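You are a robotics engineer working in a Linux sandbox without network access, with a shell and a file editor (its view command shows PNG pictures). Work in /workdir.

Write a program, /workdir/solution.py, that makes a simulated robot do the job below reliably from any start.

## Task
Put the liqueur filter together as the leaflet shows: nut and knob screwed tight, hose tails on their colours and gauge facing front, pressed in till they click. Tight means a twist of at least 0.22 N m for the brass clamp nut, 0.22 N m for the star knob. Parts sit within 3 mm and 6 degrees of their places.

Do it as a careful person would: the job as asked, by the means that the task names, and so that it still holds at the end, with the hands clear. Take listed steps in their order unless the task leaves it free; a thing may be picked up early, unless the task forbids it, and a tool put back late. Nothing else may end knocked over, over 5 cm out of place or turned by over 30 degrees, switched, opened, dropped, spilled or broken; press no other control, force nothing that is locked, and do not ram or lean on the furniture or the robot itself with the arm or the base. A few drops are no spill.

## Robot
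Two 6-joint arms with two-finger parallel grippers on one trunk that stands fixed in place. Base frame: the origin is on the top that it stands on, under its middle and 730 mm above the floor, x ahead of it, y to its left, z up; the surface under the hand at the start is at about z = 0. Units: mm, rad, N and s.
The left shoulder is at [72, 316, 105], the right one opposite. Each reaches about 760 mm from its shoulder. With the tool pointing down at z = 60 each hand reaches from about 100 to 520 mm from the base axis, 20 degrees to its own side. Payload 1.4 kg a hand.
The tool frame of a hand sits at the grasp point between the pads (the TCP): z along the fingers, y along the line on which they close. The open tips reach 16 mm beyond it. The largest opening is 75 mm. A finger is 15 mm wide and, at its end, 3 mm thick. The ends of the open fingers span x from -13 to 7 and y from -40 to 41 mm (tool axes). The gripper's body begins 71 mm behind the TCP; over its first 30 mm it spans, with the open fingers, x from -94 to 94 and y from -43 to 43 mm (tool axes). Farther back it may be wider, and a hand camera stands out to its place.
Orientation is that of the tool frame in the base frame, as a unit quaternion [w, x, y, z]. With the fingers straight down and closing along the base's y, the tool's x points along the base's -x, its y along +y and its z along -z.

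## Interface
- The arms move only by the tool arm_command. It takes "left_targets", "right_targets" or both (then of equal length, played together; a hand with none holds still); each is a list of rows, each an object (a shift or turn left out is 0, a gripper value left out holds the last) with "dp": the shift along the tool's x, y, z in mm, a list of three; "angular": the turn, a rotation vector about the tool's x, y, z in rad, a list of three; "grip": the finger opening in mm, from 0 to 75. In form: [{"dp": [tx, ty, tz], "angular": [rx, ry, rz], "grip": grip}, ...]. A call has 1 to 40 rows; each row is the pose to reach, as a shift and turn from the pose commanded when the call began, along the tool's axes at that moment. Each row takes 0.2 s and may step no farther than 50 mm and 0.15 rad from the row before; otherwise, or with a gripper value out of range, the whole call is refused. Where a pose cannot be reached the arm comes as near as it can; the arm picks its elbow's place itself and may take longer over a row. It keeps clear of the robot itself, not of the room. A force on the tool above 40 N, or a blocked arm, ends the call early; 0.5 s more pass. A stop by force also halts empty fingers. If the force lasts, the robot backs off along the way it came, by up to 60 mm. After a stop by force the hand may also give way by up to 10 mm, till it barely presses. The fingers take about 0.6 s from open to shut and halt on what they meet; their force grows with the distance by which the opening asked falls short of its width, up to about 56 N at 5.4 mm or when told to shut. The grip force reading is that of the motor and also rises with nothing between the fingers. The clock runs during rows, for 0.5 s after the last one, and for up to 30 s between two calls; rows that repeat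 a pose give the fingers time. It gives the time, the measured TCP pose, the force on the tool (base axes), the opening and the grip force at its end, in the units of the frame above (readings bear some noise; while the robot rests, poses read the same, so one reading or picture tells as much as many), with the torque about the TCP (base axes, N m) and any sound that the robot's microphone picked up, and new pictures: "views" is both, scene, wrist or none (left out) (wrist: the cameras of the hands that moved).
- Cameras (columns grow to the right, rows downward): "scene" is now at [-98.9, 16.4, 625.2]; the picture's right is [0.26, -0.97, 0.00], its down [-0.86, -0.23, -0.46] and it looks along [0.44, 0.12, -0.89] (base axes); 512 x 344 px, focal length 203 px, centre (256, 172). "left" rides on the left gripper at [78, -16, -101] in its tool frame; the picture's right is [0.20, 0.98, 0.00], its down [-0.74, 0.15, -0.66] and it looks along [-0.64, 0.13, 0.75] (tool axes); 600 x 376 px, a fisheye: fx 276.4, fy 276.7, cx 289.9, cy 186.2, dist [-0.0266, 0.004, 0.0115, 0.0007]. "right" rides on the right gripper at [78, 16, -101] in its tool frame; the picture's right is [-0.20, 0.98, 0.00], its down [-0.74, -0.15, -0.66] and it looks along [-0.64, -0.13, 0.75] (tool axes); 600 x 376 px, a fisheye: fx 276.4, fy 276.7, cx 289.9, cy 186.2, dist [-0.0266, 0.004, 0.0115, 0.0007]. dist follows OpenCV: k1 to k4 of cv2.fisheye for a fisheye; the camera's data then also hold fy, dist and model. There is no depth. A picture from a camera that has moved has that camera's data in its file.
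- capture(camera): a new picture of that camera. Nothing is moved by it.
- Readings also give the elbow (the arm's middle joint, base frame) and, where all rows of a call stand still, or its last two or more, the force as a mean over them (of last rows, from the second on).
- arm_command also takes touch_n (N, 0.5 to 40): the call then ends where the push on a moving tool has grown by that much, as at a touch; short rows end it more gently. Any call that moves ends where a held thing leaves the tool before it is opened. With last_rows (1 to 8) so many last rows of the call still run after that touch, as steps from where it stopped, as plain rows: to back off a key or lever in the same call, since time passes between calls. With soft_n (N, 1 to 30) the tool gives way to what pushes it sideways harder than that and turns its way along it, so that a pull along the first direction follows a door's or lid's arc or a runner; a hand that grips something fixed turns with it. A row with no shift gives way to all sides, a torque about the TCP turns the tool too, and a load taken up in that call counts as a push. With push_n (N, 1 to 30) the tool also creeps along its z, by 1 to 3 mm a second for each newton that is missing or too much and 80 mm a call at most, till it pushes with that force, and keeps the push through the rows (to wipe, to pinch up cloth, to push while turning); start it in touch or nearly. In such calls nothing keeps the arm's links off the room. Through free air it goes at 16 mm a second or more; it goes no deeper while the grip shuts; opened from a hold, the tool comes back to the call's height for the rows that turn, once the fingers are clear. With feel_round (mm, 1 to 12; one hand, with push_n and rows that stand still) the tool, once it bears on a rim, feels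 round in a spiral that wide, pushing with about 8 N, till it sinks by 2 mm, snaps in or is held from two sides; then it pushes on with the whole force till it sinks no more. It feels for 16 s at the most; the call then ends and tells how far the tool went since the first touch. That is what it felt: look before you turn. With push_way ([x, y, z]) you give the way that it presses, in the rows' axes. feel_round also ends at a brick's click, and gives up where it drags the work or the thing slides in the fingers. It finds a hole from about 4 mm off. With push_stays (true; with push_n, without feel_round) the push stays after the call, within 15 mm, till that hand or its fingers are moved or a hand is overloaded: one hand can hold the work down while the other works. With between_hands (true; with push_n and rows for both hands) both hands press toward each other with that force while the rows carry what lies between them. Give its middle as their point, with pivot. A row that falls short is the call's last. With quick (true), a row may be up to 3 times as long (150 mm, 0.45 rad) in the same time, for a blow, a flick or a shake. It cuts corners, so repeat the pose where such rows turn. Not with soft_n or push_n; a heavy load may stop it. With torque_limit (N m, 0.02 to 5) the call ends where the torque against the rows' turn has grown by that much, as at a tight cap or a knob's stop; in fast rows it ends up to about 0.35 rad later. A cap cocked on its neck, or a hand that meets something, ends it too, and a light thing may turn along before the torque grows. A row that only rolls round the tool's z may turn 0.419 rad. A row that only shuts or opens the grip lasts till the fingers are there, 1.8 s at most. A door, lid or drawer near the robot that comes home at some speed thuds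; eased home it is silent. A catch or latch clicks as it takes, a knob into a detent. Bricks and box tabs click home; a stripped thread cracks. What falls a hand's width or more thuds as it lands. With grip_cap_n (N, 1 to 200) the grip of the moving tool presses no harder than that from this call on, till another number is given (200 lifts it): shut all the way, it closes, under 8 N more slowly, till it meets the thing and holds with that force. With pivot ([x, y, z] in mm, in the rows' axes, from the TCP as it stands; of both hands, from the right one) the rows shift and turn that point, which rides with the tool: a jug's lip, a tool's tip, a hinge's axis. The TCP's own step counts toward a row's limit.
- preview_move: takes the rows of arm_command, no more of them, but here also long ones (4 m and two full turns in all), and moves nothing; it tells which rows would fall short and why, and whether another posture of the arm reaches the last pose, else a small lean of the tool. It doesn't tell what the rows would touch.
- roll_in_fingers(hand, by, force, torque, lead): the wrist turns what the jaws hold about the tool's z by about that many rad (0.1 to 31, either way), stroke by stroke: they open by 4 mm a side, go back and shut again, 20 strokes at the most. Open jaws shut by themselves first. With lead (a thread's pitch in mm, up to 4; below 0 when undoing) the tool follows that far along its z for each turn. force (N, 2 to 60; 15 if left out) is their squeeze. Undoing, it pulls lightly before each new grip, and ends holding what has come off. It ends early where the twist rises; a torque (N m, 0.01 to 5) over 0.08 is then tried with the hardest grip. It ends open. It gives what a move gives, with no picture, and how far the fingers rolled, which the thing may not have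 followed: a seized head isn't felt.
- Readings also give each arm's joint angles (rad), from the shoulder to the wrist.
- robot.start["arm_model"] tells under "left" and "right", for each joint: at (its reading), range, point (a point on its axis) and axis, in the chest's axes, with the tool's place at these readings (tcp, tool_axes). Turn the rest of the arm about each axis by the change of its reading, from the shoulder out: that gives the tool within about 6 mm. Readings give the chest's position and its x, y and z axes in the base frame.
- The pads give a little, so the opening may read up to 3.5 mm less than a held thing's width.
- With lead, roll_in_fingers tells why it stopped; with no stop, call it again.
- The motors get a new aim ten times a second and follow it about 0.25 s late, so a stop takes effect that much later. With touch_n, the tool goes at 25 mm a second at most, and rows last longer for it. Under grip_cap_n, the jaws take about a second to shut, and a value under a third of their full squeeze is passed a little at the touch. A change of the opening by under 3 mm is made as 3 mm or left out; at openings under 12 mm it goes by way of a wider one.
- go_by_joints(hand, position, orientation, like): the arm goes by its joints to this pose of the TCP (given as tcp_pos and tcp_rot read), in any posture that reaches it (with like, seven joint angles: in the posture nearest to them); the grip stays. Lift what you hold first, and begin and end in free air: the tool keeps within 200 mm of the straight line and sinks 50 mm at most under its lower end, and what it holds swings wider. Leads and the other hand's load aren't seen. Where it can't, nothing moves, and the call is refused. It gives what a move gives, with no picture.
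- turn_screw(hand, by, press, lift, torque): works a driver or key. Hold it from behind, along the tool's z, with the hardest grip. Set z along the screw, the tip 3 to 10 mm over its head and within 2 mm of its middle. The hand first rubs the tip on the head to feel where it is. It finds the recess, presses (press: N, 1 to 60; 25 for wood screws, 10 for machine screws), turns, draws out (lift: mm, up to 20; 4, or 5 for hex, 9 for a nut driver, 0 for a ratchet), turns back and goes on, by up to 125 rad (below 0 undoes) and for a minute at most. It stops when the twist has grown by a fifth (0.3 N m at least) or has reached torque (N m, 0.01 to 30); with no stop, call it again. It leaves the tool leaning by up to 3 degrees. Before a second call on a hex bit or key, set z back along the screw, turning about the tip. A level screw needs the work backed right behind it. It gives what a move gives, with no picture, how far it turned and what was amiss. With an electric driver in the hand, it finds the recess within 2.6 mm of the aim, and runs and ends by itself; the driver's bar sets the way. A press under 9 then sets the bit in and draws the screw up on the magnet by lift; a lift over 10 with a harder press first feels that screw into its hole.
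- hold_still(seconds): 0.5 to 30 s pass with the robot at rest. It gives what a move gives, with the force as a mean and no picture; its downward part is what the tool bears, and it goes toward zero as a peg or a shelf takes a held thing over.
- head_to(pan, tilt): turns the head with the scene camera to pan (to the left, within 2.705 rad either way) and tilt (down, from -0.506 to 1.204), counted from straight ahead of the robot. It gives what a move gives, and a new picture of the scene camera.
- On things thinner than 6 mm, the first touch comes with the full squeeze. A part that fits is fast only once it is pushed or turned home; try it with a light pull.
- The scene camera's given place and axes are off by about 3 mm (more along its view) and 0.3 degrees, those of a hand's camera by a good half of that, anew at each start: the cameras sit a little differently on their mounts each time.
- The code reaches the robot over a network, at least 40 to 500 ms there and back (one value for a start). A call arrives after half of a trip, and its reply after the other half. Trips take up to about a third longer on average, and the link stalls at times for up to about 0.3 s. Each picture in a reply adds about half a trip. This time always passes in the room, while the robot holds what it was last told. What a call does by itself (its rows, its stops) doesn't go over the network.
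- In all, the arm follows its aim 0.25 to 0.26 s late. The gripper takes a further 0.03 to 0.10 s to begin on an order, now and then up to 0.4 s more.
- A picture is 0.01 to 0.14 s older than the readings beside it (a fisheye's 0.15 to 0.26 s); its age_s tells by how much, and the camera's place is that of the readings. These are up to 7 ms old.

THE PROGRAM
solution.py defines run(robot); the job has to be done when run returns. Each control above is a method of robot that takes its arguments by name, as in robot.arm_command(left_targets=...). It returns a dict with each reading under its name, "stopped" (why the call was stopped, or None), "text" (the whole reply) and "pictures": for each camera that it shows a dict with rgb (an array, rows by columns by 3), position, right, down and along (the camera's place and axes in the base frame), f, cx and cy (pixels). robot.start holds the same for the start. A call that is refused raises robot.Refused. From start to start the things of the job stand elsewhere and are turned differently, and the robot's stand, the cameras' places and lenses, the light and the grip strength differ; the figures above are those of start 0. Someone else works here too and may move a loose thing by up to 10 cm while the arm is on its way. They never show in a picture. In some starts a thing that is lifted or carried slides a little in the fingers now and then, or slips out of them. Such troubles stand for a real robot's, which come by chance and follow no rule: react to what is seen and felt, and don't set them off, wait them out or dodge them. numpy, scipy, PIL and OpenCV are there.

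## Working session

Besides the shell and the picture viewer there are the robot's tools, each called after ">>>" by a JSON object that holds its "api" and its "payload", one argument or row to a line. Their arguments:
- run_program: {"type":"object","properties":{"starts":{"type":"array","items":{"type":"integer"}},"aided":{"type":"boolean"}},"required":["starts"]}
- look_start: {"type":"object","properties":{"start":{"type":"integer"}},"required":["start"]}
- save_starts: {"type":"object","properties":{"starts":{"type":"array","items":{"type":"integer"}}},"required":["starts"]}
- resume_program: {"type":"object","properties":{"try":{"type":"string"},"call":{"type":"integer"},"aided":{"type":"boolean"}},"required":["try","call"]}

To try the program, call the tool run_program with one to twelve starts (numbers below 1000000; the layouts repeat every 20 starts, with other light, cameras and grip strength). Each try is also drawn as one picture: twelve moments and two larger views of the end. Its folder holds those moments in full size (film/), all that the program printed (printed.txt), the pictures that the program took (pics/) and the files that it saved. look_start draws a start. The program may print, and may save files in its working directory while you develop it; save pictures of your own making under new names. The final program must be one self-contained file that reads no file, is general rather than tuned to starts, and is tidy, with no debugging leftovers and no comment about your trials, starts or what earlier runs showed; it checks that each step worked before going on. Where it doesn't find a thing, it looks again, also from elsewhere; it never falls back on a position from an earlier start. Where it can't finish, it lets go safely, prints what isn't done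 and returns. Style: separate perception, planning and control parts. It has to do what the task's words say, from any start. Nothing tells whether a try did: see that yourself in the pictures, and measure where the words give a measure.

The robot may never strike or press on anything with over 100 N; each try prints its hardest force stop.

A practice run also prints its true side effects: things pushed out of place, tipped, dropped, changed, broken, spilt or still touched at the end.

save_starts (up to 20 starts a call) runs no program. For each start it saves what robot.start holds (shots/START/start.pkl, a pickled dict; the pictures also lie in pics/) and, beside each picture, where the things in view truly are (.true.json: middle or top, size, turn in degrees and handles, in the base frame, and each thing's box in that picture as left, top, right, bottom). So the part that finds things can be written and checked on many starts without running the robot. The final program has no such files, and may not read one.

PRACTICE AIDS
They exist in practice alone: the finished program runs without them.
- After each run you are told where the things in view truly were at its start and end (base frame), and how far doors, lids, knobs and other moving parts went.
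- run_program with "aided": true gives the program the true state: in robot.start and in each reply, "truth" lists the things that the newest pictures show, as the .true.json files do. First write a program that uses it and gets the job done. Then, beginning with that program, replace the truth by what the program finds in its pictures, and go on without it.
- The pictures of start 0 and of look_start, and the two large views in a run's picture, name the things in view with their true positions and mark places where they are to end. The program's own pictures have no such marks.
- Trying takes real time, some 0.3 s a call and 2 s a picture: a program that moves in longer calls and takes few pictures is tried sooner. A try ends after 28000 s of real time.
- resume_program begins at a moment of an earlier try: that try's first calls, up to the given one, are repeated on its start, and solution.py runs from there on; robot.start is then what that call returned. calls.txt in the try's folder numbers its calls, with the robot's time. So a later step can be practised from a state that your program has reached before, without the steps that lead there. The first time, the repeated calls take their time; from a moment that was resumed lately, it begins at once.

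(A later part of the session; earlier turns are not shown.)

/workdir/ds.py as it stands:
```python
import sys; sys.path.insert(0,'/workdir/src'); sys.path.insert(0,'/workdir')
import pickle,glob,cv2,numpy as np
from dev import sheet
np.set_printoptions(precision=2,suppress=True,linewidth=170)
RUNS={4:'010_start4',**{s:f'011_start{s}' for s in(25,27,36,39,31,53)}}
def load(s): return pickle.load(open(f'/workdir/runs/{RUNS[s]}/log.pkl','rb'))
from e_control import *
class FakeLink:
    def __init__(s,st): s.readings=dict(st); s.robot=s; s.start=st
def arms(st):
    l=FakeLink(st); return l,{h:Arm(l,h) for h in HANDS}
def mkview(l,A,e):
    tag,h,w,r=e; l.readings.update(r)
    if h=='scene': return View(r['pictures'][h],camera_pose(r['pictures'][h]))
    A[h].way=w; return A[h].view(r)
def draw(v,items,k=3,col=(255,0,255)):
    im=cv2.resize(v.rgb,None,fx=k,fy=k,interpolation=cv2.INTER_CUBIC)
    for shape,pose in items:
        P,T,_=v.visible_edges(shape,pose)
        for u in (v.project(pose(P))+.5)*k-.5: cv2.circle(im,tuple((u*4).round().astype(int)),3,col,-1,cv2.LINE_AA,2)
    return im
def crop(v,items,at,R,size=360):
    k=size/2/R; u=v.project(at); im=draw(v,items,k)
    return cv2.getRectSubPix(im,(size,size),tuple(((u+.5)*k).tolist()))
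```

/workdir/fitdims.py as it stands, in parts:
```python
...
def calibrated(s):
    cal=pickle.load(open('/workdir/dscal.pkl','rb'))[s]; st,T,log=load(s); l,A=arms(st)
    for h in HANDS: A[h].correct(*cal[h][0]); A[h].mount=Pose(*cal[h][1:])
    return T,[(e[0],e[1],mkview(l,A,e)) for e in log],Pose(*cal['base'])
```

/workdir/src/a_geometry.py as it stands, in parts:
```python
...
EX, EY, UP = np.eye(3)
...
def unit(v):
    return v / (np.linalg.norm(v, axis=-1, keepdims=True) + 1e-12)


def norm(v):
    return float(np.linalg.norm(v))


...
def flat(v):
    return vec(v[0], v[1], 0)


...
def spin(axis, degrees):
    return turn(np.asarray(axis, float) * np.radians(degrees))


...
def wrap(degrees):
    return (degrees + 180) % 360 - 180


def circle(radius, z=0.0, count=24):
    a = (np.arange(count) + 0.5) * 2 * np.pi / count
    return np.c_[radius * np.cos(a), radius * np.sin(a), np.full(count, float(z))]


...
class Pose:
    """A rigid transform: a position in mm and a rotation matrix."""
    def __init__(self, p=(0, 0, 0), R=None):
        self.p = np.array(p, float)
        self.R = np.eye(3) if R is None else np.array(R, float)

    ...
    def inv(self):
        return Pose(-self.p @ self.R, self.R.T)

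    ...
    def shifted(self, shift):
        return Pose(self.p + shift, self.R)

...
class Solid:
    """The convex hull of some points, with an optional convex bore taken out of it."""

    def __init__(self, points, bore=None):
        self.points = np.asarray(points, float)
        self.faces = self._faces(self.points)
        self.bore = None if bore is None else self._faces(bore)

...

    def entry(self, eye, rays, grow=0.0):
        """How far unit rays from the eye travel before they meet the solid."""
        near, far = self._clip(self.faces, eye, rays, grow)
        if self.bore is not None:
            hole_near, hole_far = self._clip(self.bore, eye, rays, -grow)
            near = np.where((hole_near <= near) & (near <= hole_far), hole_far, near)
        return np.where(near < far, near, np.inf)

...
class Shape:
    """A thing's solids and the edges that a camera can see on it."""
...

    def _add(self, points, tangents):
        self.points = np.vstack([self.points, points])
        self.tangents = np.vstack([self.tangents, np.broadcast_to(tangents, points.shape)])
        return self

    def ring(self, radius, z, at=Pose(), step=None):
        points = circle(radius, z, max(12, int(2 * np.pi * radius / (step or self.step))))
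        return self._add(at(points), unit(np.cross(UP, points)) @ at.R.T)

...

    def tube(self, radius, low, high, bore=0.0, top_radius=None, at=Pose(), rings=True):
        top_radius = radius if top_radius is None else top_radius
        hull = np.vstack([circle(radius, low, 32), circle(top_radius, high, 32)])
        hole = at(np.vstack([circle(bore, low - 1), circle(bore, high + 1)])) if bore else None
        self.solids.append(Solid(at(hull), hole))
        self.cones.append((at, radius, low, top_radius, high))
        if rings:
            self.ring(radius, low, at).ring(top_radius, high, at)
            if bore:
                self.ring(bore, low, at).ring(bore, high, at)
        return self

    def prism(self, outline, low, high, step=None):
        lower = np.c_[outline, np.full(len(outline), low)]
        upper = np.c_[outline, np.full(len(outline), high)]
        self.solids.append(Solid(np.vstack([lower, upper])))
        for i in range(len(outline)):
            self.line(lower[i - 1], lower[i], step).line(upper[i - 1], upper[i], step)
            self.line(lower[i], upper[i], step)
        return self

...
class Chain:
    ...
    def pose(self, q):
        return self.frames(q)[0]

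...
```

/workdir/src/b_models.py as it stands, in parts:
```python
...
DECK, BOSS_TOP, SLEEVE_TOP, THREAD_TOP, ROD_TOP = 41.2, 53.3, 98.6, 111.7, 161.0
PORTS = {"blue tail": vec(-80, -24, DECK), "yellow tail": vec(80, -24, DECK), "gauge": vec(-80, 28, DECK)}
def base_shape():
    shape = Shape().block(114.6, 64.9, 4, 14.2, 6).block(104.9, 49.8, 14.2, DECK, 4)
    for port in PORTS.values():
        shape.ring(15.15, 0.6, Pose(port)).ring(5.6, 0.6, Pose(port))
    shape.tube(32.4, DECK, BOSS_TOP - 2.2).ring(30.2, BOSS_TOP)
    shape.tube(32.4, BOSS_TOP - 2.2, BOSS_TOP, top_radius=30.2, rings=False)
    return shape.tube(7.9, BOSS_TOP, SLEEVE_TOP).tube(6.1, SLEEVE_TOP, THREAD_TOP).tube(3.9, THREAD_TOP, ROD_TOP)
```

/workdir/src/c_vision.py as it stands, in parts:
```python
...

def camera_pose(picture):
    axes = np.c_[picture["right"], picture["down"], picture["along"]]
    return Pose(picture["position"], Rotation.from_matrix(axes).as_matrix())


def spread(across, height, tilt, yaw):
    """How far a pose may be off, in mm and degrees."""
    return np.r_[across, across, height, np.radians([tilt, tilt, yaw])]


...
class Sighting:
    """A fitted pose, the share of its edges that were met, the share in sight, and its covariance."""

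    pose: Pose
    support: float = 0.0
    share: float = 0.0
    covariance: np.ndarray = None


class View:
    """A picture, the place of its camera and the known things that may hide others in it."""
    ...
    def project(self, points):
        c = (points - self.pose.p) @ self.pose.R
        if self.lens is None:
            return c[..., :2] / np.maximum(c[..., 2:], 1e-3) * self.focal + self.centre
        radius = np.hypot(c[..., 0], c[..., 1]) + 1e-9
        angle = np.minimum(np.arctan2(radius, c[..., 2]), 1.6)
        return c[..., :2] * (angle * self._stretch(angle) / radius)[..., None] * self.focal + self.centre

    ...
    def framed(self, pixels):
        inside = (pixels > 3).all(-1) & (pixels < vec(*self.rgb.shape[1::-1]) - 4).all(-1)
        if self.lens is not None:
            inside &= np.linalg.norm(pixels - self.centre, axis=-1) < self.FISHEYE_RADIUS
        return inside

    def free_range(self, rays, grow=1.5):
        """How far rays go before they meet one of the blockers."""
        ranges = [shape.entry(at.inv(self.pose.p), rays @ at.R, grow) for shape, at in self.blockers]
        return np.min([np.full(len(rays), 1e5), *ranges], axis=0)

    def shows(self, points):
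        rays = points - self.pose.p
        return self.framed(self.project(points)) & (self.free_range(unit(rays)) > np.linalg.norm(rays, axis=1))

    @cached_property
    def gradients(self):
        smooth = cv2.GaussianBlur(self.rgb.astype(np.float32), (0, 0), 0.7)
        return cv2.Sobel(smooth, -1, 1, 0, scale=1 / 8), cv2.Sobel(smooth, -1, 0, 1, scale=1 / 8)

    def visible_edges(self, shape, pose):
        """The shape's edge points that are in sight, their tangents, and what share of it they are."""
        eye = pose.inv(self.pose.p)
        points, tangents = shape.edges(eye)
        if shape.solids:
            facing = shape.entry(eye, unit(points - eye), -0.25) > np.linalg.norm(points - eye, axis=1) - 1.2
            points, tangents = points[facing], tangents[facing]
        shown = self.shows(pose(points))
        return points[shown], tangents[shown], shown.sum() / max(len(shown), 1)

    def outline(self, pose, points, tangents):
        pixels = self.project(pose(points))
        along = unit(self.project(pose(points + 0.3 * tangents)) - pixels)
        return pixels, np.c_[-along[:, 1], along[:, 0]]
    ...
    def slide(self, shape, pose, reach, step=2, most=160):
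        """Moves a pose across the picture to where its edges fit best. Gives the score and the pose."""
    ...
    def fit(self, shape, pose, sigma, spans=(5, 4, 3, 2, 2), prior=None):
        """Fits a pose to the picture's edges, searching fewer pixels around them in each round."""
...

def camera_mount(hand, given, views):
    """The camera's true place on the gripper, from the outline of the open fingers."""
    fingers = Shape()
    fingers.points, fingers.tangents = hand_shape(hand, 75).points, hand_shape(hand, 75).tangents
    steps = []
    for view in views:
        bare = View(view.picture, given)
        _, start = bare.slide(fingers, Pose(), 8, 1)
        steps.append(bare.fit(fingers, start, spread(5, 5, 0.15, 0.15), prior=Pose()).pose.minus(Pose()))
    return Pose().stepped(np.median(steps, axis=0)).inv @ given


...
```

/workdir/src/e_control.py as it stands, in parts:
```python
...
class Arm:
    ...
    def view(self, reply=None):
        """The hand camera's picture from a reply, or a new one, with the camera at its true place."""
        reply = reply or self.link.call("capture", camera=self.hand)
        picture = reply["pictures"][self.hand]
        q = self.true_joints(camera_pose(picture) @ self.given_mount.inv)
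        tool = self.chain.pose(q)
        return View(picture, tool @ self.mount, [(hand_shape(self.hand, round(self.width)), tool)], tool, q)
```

View /workdir/v/a.png

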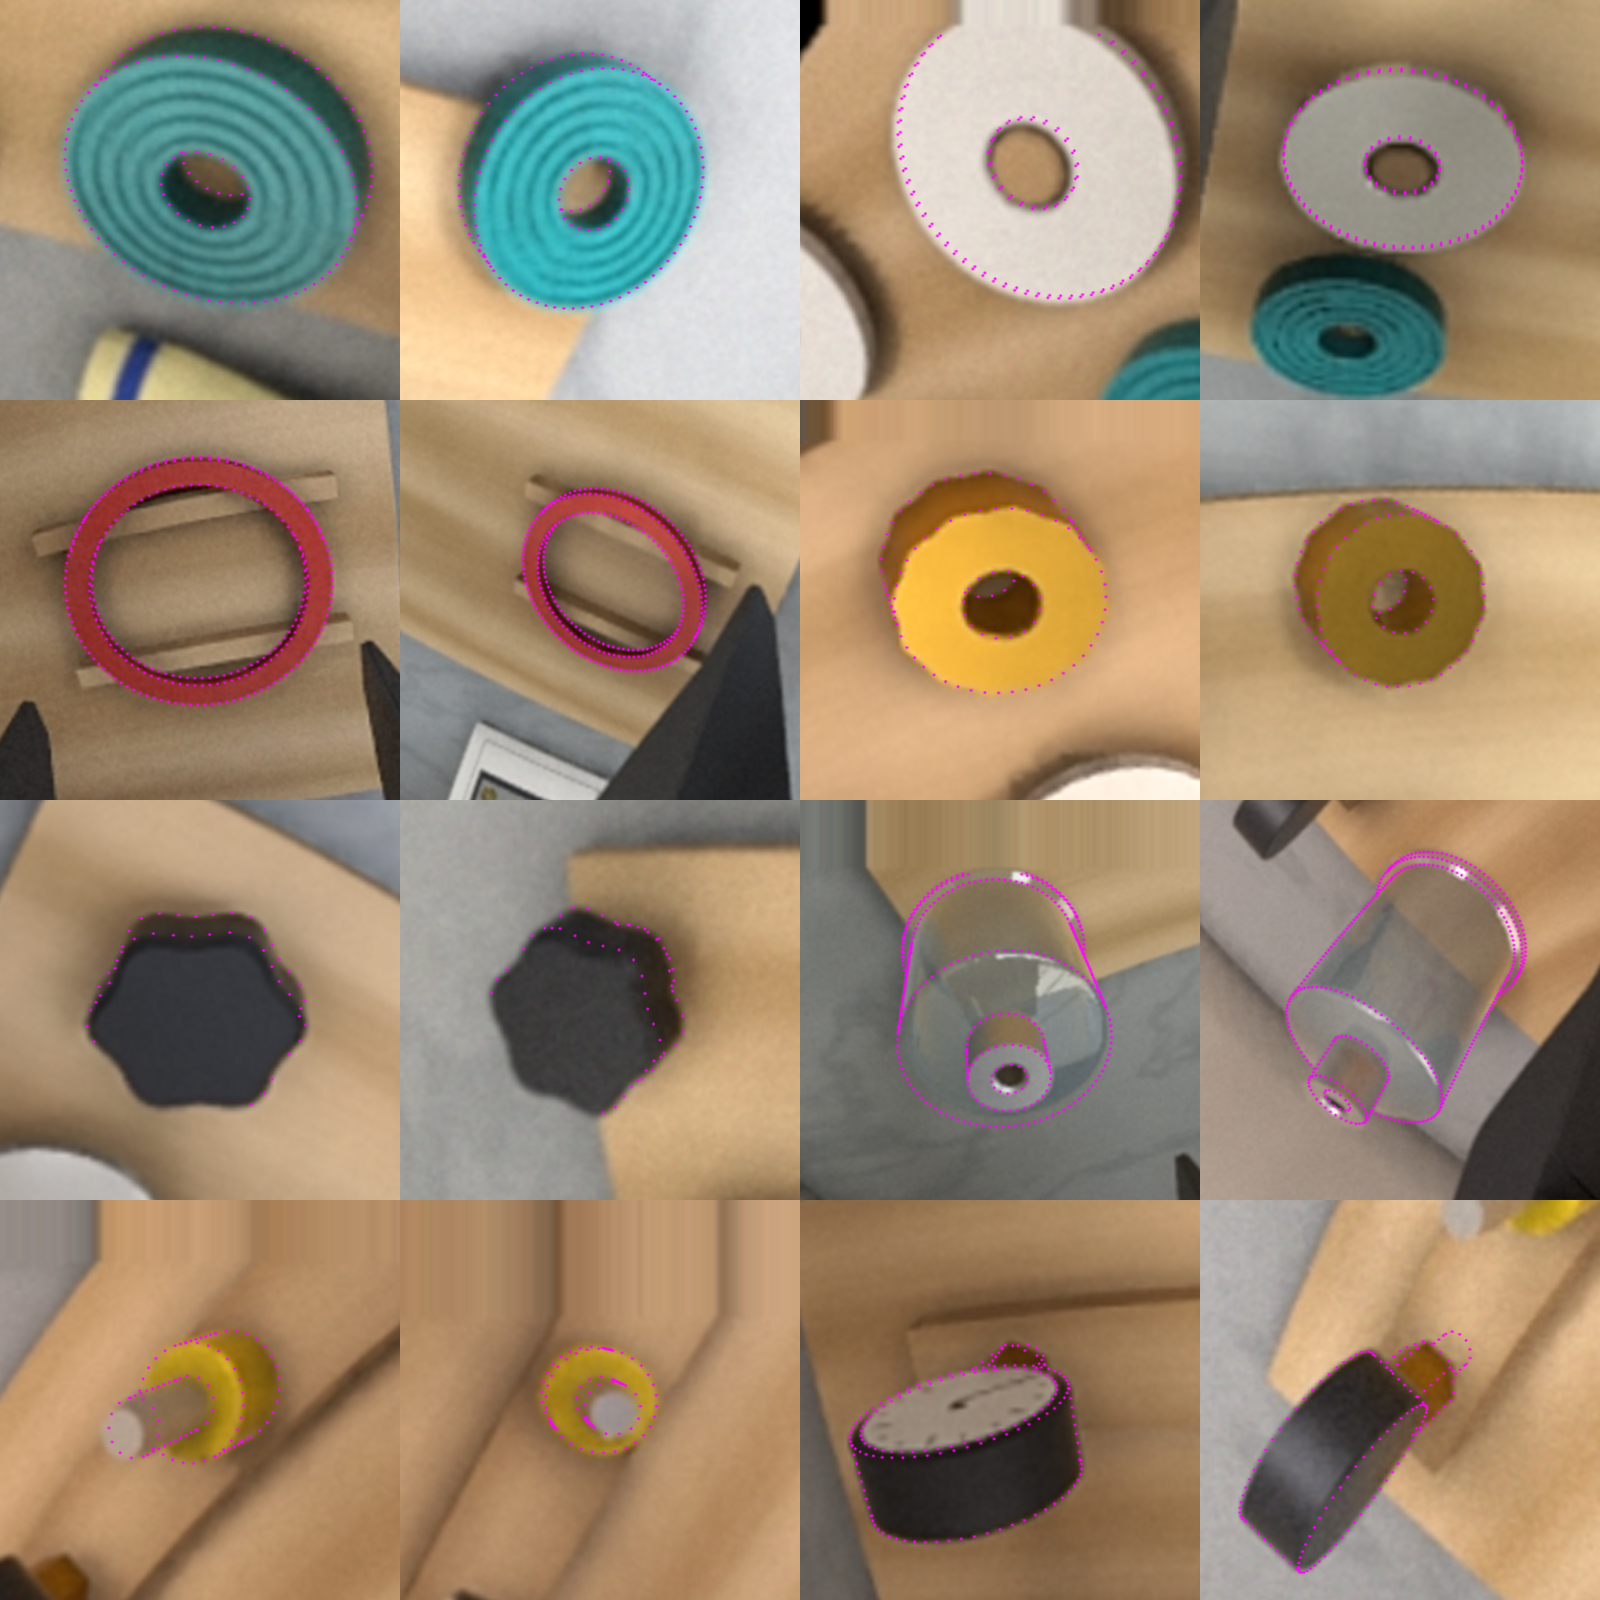

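```bash
cd /workdir; cat > t12.py <<'E'
from fitdims import *
import matplotlib; matplotlib.use('Agg')
E
python t12.py 2>&1 | tail -1
cat > t12.py <<'E'
from fitdims import *
DS={s:calibrated(s) for s in RUNS}
pts={'drain disc':circle(19,10),'filter pad':circle(19,4),'bowl seal':circle(38,5),'brass clamp nut':circle(12.5,14),'star knob':circle(9,26),'blue hose tail':circle(9,28),'yellow hose tail':circle(9,28)}
C={}
for s,(T,V,b) in DS.items():
    for tag,h,v in V:
        im=cv2.GaussianBlur(v.rgb,(0,0),.8).astype(float)
        def samp(P):
            ok=v.shows(P); u=v.project(P[ok]).round().astype(int); return im[u[:,1],u[:,0]]
        g=np.mgrid[100:440:12,-430:480:12].reshape(2,-1).T; S=samp(np.c_[g,0*g[:,0]])
        if len(S)<50: continue
        sat=1-S.min(1)/S.max(1).clip(1); G=S[(sat<.25)&(S.max(1)>60)]
        if len(G)<20: continue
        grey=np.median(G,0); C.setdefault('grey',[]).append((s,h,grey,grey))
        for t in T:
            if t['name'] in pts and t['tilt']<3 and (norm(t['centre']-v.pose.p)<420 or h=='scene'):
                P=pts[t['name']]+[*t['centre'][:2],t['foot_top_z'][0]]; S=samp(P)
                if len(S)>20: C.setdefault(t['name'],[]).append((s,h,np.median(S,0),grey))
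            if t['name']=='bowl seal':
                S=samp(circle(30,8)+[t['centre'][0]-62,t['centre'][1]-60,0])
                if len(S)>20: C.setdefault('wood',[]).append((s,h,np.median(S,0),grey))
for k,L in C.items():
    for cam in (0,1):
        X=np.array([x[2] for x in L if (x[1]=='scene')==cam]); G=np.array([x[3] for x in L if (x[1]=='scene')==cam])
        Xw=X/G if k!='grey' else X/150; hsv=cv2.cvtColor(Xw[None].astype(np.float32),cv2.COLOR_RGB2HSV)[0]
        if 'seal' in k: hsv[:,0]=wrap(hsv[:,0])
        pc=lambda a:np.percentile(a,[2,10,50,90,98])
        print(k[:12].ljust(12),cam,len(X),'H',pc(hsv[:,0]).round(),'S',pc(hsv[:,1]),'V',pc(hsv[:,2]))
E
python t12.py
```

```text
ModuleNotFoundError: No module named 'matplotlib'
grey         0 150 H [  0.  16.  96. 223. 330.] S [0.01 0.01 0.04 0.07 0.09] V [0.78 0.9  1.05 1.25 1.49]
grey         1 21 H [  0.   0.  60. 210. 295.] S [0.01 0.01 0.03 0.09 0.09] V [0.89 0.91 1.07 1.13 1.24]
drain disc   0 126 H [182. 182. 183. 185. 190.] S [0.39 0.46 0.62 0.71 0.74] V [0.65 0.75 0.86 0.98 1.03]
drain disc   1 75 H [ 14. 181. 182. 189. 190.] S [0.08 0.43 0.6  0.7  0.72] V [0.73 0.81 0.89 0.94 1.09]
bowl seal    0 47 H [ 4.  4.  5.  7. 17.] S [0.53 0.64 0.67 0.7  0.72] V [0.87 0.93 1.15 1.4  1.51]
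bowl seal    1 20 H [ 7.  9. 14. 17. 19.] S [0.53 0.56 0.59 0.66 0.66] V [0.88 0.89 0.93 1.15 1.17]
wood         0 72 H [31. 32. 34. 35. 36.] S [0.33 0.36 0.4  0.42 0.45] V [0.9  1.05 1.24 1.37 1.56]
wood         1 20 H [30. 31. 33. 34. 35.] S [0.32 0.33 0.4  0.43 0.44] V [1.08 1.09 1.16 1.32 1.34]
filter pad   0 108 H [ 22.  29.  38. 237. 329.] S [0.   0.02 0.05 0.07 0.12] V [1.04 1.19 1.47 1.65 1.74]
filter pad   1 62 H [ 29.  31.  35. 237. 304.] S [0.01 0.01 0.06 0.08 0.1 ] V [0.5  1.37 1.45 1.55 1.59]
brass clamp  0 32 H [39. 40. 41. 44. 48.] S [0.56 0.66 0.73 0.75 0.77] V [0.73 0.79 1.04 1.48 1.61]
brass clamp  1 21 H [ 37.  38.  40.  41. 176.] S [0.31 0.65 0.69 0.74 0.76] V [0.44 0.68 0.95 1.14 1.18]
star knob    0 41 H [183. 236. 253. 291. 317.] S [0.02 0.02 0.05 0.07 0.09] V [0.33 0.34 0.39 0.44 0.55]
star knob    1 21 H [ 77. 235. 277. 347. 351.] S [0.01 0.02 0.03 0.11 0.15] V [0.36 0.37 0.4  0.53 0.54]
yellow hose  0 37 H [41. 45. 48. 50. 51.] S [0.49 0.62 0.77 0.83 0.84] V [0.82 0.95 1.13 1.39 1.47]
yellow hose  1 17 H [38. 41. 44. 45. 46.] S [0.49 0.54 0.6  0.67 0.67] V [1.   1.01 1.06 1.27 1.33]
blue hose ta 0 8 H [215. 217. 221. 230. 232.] S [0.35 0.43 0.57 0.69 0.7 ] V [0.72 0.73 1.12 1.24 1.27]
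blue hose ta 1 3 H [241. 243. 258. 263. 264.] S [0.15 0.16 0.18 0.27 0.29] V [0.82 0.82 0.87 0.87 0.87]
```

```bash
cd /workdir; python - <<'E'
s=open('src/a_geometry.py').read()
s=s.replace('''    def __init__(self, points, bore=None):
        self.points = np.asarray(points, float)
''','''    def __init__(self, points, bore=None, colour=None):
        self.points, self.colour = np.asarray(points, float), colour
''')
s=s.replace('''    def _add(self, points, tangents):''','''    def add(self, points, tangents):''').replace("self._add(","self.add(")
s=s.replace("def tube(self, radius, low, high, bore=0.0, top_radius=None, at=Pose(), rings=True):","def tube(self, radius, low, high, bore=0.0, top_radius=None, at=Pose(), rings=True, colour=None):").replace("Solid(at(hull), hole)","Solid(at(hull), hole, colour)")
s=s.replace("def prism(self, outline, low, high, step=None):","def prism(self, outline, low, high, step=None, colour=None):").replace("Solid(np.vstack([lower, upper]))","Solid(np.vstack([lower, upper]), None, colour)")
s=s.replace("circle(radius, low, 32), circle(top_radius, high, 32)","circle(radius, low, 28), circle(top_radius, high, 28)").replace("circle(bore, low - 1), circle(bore, high + 1)","circle(bore, low - 1, 20), circle(bore, high + 1, 20)")
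s=s.replace('''    def entry(self, eye, rays, grow=0.0):
        return np.min([s.entry''','''    @cached_property
    def hull(self):
        return np.vstack([s.points for s in self.solids])

    @cached_property
    def ball(self):
        middle = (self.hull.min(0) + self.hull.max(0)) / 2
        return middle, np.linalg.norm(self.hull - middle, axis=1).max()

    def entry(self, eye, rays, grow=0.0):
        return np.min([s.entry''')
open('src/a_geometry.py','w').write(s)
s=open('src/b_models.py').read()
s+='''

def knob_shape():
    angles = np.arange(48) * np.pi / 24
    star = np.c_[np.cos(angles), np.sin(angles), 0 * angles] * (18.85 + 1.27 * np.cos(6 * angles))[:, None]
    along = unit(np.roll(star, -1, 0) - np.roll(star, 1, 0))
    shape = Shape(2.0).add(star + UP * 12.5, along).add(star + UP * 23.5, along)
    shape.solids.append(Solid(np.vstack([0.96 * star[::4] + UP * z for z in (12.5, 24)]), None, "dark"))
    return shape.tube(11, 0, 12.5, colour="dark")


def tail_shape(colour):
    return Shape(1.5).tube(5.1, -12, 0).tube(12, 0, 16, colour=colour).tube(5.4, 16, 36)


def gauge_shape():
    dial = Pose((0, 0, 36.8), spin(EX, 90))
    shape = Shape(1.8).tube(5.1, -12, 0).prism(circle(9.3, 0, 6)[:, :2], 0, 15.5, colour="gold")
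    shape.tube(22.35, -9, 9, at=dial, colour="dark").ring(20.1, 9.1, dial)
    shape.solids.append(Solid(dial(np.vstack([circle(20.1, 8), circle(20.1, 9.1)])), None, "light"))
    return shape


def bowl_shape():
    shape = Shape(4.0).tube(41, 0, 4.2).tube(37, 4.2, 85, rings=False).ring(37, 85, step=3)
    shape.tube(13.3, 85, 105, 5.8, rings=False).ring(13.3, 85, step=2)
    return shape.ring(13.3, 105, step=1.2).ring(5.8, 105, step=1.5)


def lying(height, rolls=(0,), count=16):
    return [Pose(UP * height, spin(UP, yaw) @ spin(EY, 90) @ spin(UP, roll))
            for yaw in np.arange(count) * 360 / count for roll in rolls]


def upright(height=0.0, yaws=(0,)):
    return [Pose(UP * height, spin(UP, yaw)) for yaw in yaws]


@dataclass(eq=False)
class Kind:
    """A sort of part: its shape, the coloured spot by which it is found, and how it may rest."""

    name: str
    shape: Shape
    colours: tuple
    radii: tuple
    middle: float
    rests: list
    count: int = 1
    round: bool = True
    support: float = 0.6


BOARD_TOP, RAIL_TOP, RACK_TOP = 8.0, 16.0, 20.5
TAIL_RESTS = upright(RACK_TOP) + lying(16)
GAUGE_RESTS = upright(RACK_TOP, range(0, 360, 30)) + lying(14, (90, 270)) + lying(20, (45, 135, 225, 315))
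GAUGE_RESTS += lying(23, (0, 180))
BOWL_RESTS = upright(6) + [Pose(UP * 6, spin(UP, yaw) @ spin(EY, 10)) for yaw in range(0, 360, 60)]

BASE = base_shape()
SEAL = Kind("seal", Shape().tube(41.5, 0, 5, 33.8, colour="red"), ("red",), (32, 43), 3, upright(RAIL_TOP))
DISC = Kind("drain disc", Shape().tube(28.8, 0, 9.8, 8.8, colour="teal"), ("teal",), (9, 29), 5, upright(5), 4)
PAD = Kind("filter pad", Shape().tube(29, 0, 4, 9, colour="white"), ("white",), (10, 28), 2, upright(RAIL_TOP), 3)
NUT = Kind("clamp nut", Shape(2.0).tube(18.45, 0, 14, 6.6, colour="gold"), ("gold",), (0, 18), 7, upright(6))
KNOB = Kind("star knob", knob_shape(), ("dark",), (0, 19), 18, upright(6, (0, 15, 30, 45)), round=False)
BOWL = Kind("bowl", bowl_shape(), (), (), 105, BOWL_RESTS, support=0.45)
BLUE = Kind("blue tail", tail_shape("blue"), ("blue",), (0, 12), 8, TAIL_RESTS)
YELLOW = Kind("yellow tail", tail_shape("yellow"), ("yellow",), (0, 12), 8, TAIL_RESTS)
GAUGE = Kind("gauge", gauge_shape(), ("dark", "white"), (0, 17), 36.8, GAUGE_RESTS, round=False)
KINDS = (SEAL, DISC, PAD, NUT, KNOB, BOWL, BLUE, YELLOW, GAUGE)
'''
open('src/b_models.py','w').write(s)

s=open('src/c_vision.py').read()
s=s.replace('''        ranges = [shape.entry(at.inv(self.pose.p), rays @ at.R, grow) for shape, at in self.blockers]
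        return np.min([np.full(len(rays), 1e5), *ranges], axis=0)
''','''        ranges = np.full(len(rays), 1e5)
        for shape, at in self.blockers:
            middle, radius = at(shape.ball[0]) - self.pose.p, shape.ball[1] + grow
            near = middle @ middle - np.maximum(rays @ middle, 0) ** 2 < radius ** 2
            if near.any():
                ranges[near] = np.minimum(ranges[near], shape.entry(at.inv(self.pose.p), rays[near] @ at.R, grow))
        return ranges
''')
s=s.replace('''        rays = points - self.pose.p
        return self.framed(self.project(points)) & (self.free_range(unit(rays)) > np.linalg.norm(rays, axis=1))
''','''        shown = self.framed(self.project(points))
        rays = points[shown] - self.pose.p
        shown[shown] = self.free_range(unit(rays)) > np.linalg.norm(rays, axis=1)
        return shown

    def at_height(self, ray, z):
        return self.pose.p + ray * (z - self.pose.p[2]) / min(ray[2], -1e-3)

    @cached_property
    def colours(self):
        """For each named colour how much every pixel has it, with the grey table as the white point."""
        rgb = cv2.GaussianBlur(self.rgb, (0, 0), 0.6).astype(np.float32)
        points = table_grid(0, 16).reshape(-1, 3)
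        points = points[(points[:, 0] > 60) & (points[:, 0] < 450) & (np.abs(points[:, 1]) < 480)]
        columns, rows = self.project(points[self.shows(points)]).round().astype(int).T
        samples = rgb[rows, columns] if len(rows) > 120 else rgb[8:150:6, 80:-80:6].reshape(-1, 3)
        greys = samples[(samples.min(1) > 0.75 * samples.max(1)) & (samples.max(1) > 70)]
        grey = np.median(greys, axis=0) if len(greys) > 20 else np.full(3, 160, np.float32)
        grey = np.clip(grey, 0.94 * grey.mean(), 1.06 * grey.mean())
        hue, strength, value = cv2.split(cv2.cvtColor(rgb / grey, cv2.COLOR_RGB2HSV))

        def over(x, level, width):
            return np.clip((x - level) / width + 0.5, 0, 1)

        def hued(middle, half, least):
            near = 1 - over(np.abs(wrap(hue - middle)), half, 5)
            return near * over(strength, least, 0.12) * over(value, 0.15, 0.1)

        pale = 1 - over(strength, 0.22, 0.1)
        white = min(1.13, 235 / float(grey.max()))
        return {"red": hued(3, 17, 0.48), "teal": hued(178, 24, 0.28), "blue": hued(222, 16, 0.42),
                "gold": hued(40, 13, 0.58), "yellow": hued(53, 10, 0.5),
                "wood": hued(33, 9, 0.24) * (1 - over(strength, 0.6, 0.1)),
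                "white": pale * over(value, white, 0.16), "light": pale * over(value, 0.62, 0.15),
                "dark": (1 - over(strength, 0.38, 0.1)) * (1 - over(value, 0.6, 0.16))}

    def from_above(self, image, z, cell):
        """An image laid out on the table's grid as if all of it were at height z."""
        pixels = self.project(table_grid(z, cell)).astype(np.float32)
        return cv2.remap(image, pixels[..., 0], pixels[..., 1], cv2.INTER_LINEAR)

    @cached_property
    def sees_table(self):
        points = table_grid(SPOT_HEIGHT, CELL)
        shown = np.linalg.norm(points - self.pose.p, axis=-1) < (1100 if self.lens is None else 520)
        shown[shown] = self.shows(points[shown])
        return shown.astype(np.float32)

    def agreement(self, kind, pose):
        """How well the picture has a part's colours inside its outline, and lacks them around it."""
        pixels = self.project(pose(kind.shape.hull))
        low, high = pixels.min(0) - 5, pixels.max(0) + 5
        pixels = low + np.mgrid[0:1:22j, 0:1:22j].reshape(2, -1).T * (high - low)
        pixels = pixels[self.framed(pixels)].round()
        if len(pixels) < 20:
            return 0.0
        rays, (columns, rows) = self.rays(pixels), pixels.astype(int).T
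        solids = kind.shape.solids
        ranges = np.array([s.entry(pose.inv(self.pose.p), rays @ pose.R) for s in solids])
        met, first = np.isfinite(ranges.min(0)), ranges.argmin(0)
        clear = self.free_range(rays) > np.where(met, ranges.min(0), norm(pose.p - self.pose.p))
        scores, weights = [], []
        for i, solid in enumerate(solids):
            own = met & clear & (first == i)
            if solid.colour and own.any():
                scores.append(self.colours[solid.colour][rows[own], columns[own]].mean())
                weights.append(min(own.sum(), 25))
        around = ~met & clear
        if not scores:
            return 0.0
        spill = self.colours[kind.colours[0]][rows[around], columns[around]].mean() if around.any() else 0
        return float(np.average(scores, weights=weights) - 0.5 * spill)
''')
s=s.replace('''def camera_pose(picture):''','''CELL, SPOT_HEIGHT = 4, 20
TABLE_X, TABLE_Y = (-100, 540), (-760, 680)


@lru_cache(maxsize=None)
def table_grid(z, cell):
    x, y = np.mgrid[TABLE_X[0]:TABLE_X[1]:cell, TABLE_Y[0]:TABLE_Y[1]:cell]
    return np.stack([x, y, np.full(x.shape, z)], -1).astype(float)


def camera_pose(picture):''')
s=s.replace('''    covariance: np.ndarray = None
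''','''    covariance: np.ndarray = None
    score: float = 0.0
''')
s=s.replace('''def camera_mount(''','''def offsets_around(radius, cell):
    half = int(radius / cell) + 1
    x, y = np.mgrid[-half:half + 1, -half:half + 1] * float(cell)
    return np.hypot(x, y), np.arctan2(y, x)


def peaks(scores, points, apart, least, near, reach, most):
    """The grid points of the highest local maxima, optionally only those near a place."""
    tops = (scores >= cv2.dilate(scores, np.ones((apart, apart), np.uint8))) & (scores > least)
    if near is not None:
        tops &= np.linalg.norm((points - near)[..., :2], axis=-1) < reach
    return points[tops][np.argsort(-scores[tops])[:most]]


def colour_spots(view, colour, radii, near=None, reach=0, most=6):
    """Sight rays to the spots that have a colour between two radii and lack it around them."""
    seen = view.sees_table
    image = view.from_above(view.colours[colour], SPOT_HEIGHT, CELL) * seen
    distance, _ = offsets_around(radii[1] + 20, CELL)

    def mean(inner, outer):
        kernel = ((distance >= inner) & (distance <= outer)).astype(np.float32)
        kernel /= kernel.sum()
        return cv2.filter2D(image, -1, kernel) / np.maximum(cv2.filter2D(seen, -1, kernel), 0.6)

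    scores = cv2.GaussianBlur(mean(*radii) - 0.8 * mean(radii[1] + 8, radii[1] + 20), (0, 0), 0.7)
    points = peaks(scores, table_grid(SPOT_HEIGHT, CELL), 7, 0.22, near, reach, most)
    return unit(points - view.pose.p)


def neck_spots(view, near=None, reach=0, most=6):
    """Sight rays to where the circles of the clear bowl's neck and shoulder may be."""
    scores = 0
    for z, radii, weight in ((110, (5.8, 13.3), 1.0), (90, (37,), 0.7)):
        image = view.from_above(view.rgb.astype(np.float32), z, 2)
        gx, gy = cv2.Sobel(image, -1, 0, 1, scale=1 / 8), cv2.Sobel(image, -1, 1, 0, scale=1 / 8)
        energy = (gx * gx + gy * gy).sum(-1) + 30
        doubled = ((gx * gx - gy * gy).sum(-1) / energy, 2 * (gx * gy).sum(-1) / energy)
        for radius in radii:
            distance, angle = offsets_around(radius + 3, 2)
            ring = np.exp(-0.5 * ((distance - radius) / 1.2) ** 2)
            for field, wave in zip(doubled, (np.cos, np.sin)):
                scores = scores + weight * cv2.filter2D(field, -1, ring * wave(2 * angle) / ring.sum())
    points = table_grid(110, 2)
    scores *= view.framed(view.project(points)) & (np.linalg.norm(points - view.pose.p, axis=-1) < 420)
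    points = peaks(scores, points, 11, 0.6, near, reach, 3 * most)
    return unit(points[view.shows(points)][:most] - view.pose.p)


def judge(view, kind, sighting):
    """Scores a sighting; zero if the edges or the colours do not bear it out."""
    colour = view.agreement(kind, sighting.pose) if kind.colours else 0.8
    good = sighting.support >= kind.support and colour >= 0.55 and sighting.share >= 0.4
    sighting.score = good * (sighting.support + colour) / 2 * (0.8 + 0.2 * sighting.share)
    return sighting


def refit(view, kind, pose, sigma, reach=6):
    """Fits a part that should be close to a given pose."""
    _, start = view.slide(kind.shape, pose, reach, 1 if reach < 8 else 2)
    return judge(view, kind, view.fit(kind.shape, start, sigma, (4, 3, 3, 2, 2), pose))


def find_parts(view, kind, near=None, reach=130):
    """All parts of a kind that a picture shows, the surest first."""
    most = kind.count + 3
    if near is not None and kind.colours:
        near = view.at_height(unit(near - view.pose.p), SPOT_HEIGHT)
    rays = [ray for colour in kind.colours for ray in colour_spots(view, colour, kind.radii, near, reach, most)]
    found = []
    for ray in rays if kind.colours else neck_spots(view, near, reach):
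        guesses = []
        for rest in kind.rests:
            middle = rest(UP * kind.middle)
            guesses.append(rest.shifted(view.at_height(ray, middle[2]) - middle))
        if kind.colours:
            matches = np.array([view.agreement(kind, guess) for guess in guesses])
            guesses = [guesses[i] for i in np.argsort(-matches)[:18] if matches[i] > 0.3]
        scale = view.focal[0] / norm(view.at_height(ray, SPOT_HEIGHT) - view.pose.p)
        slid = sorted((view.slide(kind.shape, guess, int(2 + 3 * scale), 1 + int(scale)) for guess in guesses),
                      key=lambda trial: -trial[0])
        sigma = spread(8, 4, 6 if len(kind.rests) < 5 else 12, 12)
        spans = (5, 4, 3, 3, 2, 2) if scale > 1 else (3, 2, 2, 2)
        fits = [judge(view, kind, view.fit(kind.shape, pose, sigma, spans)) for _, pose in slid[:4]]
        found += sorted(fits, key=lambda fit: -fit.score)[:1]
    return [fit for fit in sorted(found, key=lambda fit: -fit.score) if fit.score > 0]


def find_base(view):
    """The level base that best fits a picture, looked for around its blue and yellow ports."""
    trials = []
    for name, colour in (("blue tail", "blue"), ("yellow tail", "yellow")):
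        for ray in colour_spots(view, colour, (5, 16), most=10):
            for yaw in range(0, 360, 6):
                R = spin(UP, yaw)
                pose = Pose(view.at_height(ray, DECK) - R @ PORTS[name], R)
                rim = pose(np.vstack([circle(1, 14, 4) * [155, 81, 1], [(110, 0, 14), (-110, 0, 14)]]))
                pixels = view.project(np.vstack([rim, pose([PORTS["blue tail"] + EX * 10, PORTS["yellow tail"] + EX * 10])]))
                if view.framed(pixels).all():
                    columns, rows = pixels.round().astype(int).T
                    marks = [view.colours[c][r, k] for c, r, k in zip(["dark"] * 6 + ["blue", "yellow"], rows, columns)]
                    trials.append((np.mean(marks[:6]) + 0.5 * sum(marks[6:]), pose))
    trials.sort(key=lambda trial: -trial[0])
    slid = sorted((view.slide(BASE, pose, 3, 1) for _, pose in trials[:40]), key=lambda trial: -trial[0])
    fits = [view.fit(BASE, Pose(flat(pose.p), pose.R), spread(10, 0.2, 0.1, 8), (4, 3, 2, 2)) for _, pose in slid[:6]]
    best = max(fits, key=lambda fit: fit.support, default=None)
    return best if best and best.support > 0.55 else None


def camera_mount(''')
open('src/c_vision.py','w').write(s)
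E
cat > t13.py <<'E'
from ds import *
import time
T0=pickle.load(open('truth0.pkl','rb'))
def test(name,v,T):
    t=[x for x in T if x['name']=='filter base'][0]; t0=time.time(); g=find_base(v)
    print(name,None if g is None else ('%.2f'%g.support,(g.pose.p-flat(t['centre']))[:2].round(),round(wrap(g.pose.yaw-t['yaw']),1)),'%.1fs'%(time.time()-t0),end=' | ')
for s in range(20):
    st=pickle.load(open(f'shots/{s}/start.pkl','rb')); P=st['pictures']['scene']; test(s,View(P,camera_pose(P)),T0[s])
for s in RUNS:
    st,T,log=load(s); P=log[4][3]['pictures']['scene']; test(s,View(P,camera_pose(P)),T)
E
python t13.py
```

```text
0 None 0.3s | 1 None 0.3s | 2 ('0.90', array([1., 2.]), 0.4) 0.3s | 3 ('0.82', array([2., 1.]), 0.2) 0.3s | 4 None 0.3s | 5 None 0.3s | 6 ('0.76', array([-1.,  2.]), 0.4) 0.3s | 7 ('0.78', array([2., 1.]), -0.3) 0.3s | 8 ('0.68', array([-0.,  1.]), 0.3) 0.3s | 9 ('0.75', array([2., 1.]), 0.1) 0.3s | 10 None 0.3s | 11 ('0.75', array([-1., -1.]), 0.0) 0.3s | 12 None 0.3s | 13 ('0.76', array([-3., -2.]), 0.1) 0.3s | 14 None 0.3s | 15 None 0.3s | 16 ('0.67', array([5., 4.]), -0.1) 0.3s | 17 ('0.82', array([1., 2.]), -0.5) 0.3s | 18 None 0.3s | 19 ('0.74', array([-0.,  7.]), 0.5) 0.3s | 4 None 0.3s | 25 ('0.81', array([2., 2.]), 0.2) 0.3s | 27 None 0.3s | 36 None 0.3s | 39 ('0.76', array([-2.,  0.]), 0.3) 0.3s | 31 ('0.75', array([4., 2.]), 0.2) 0.3s | 53 None 0.3s | 
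```

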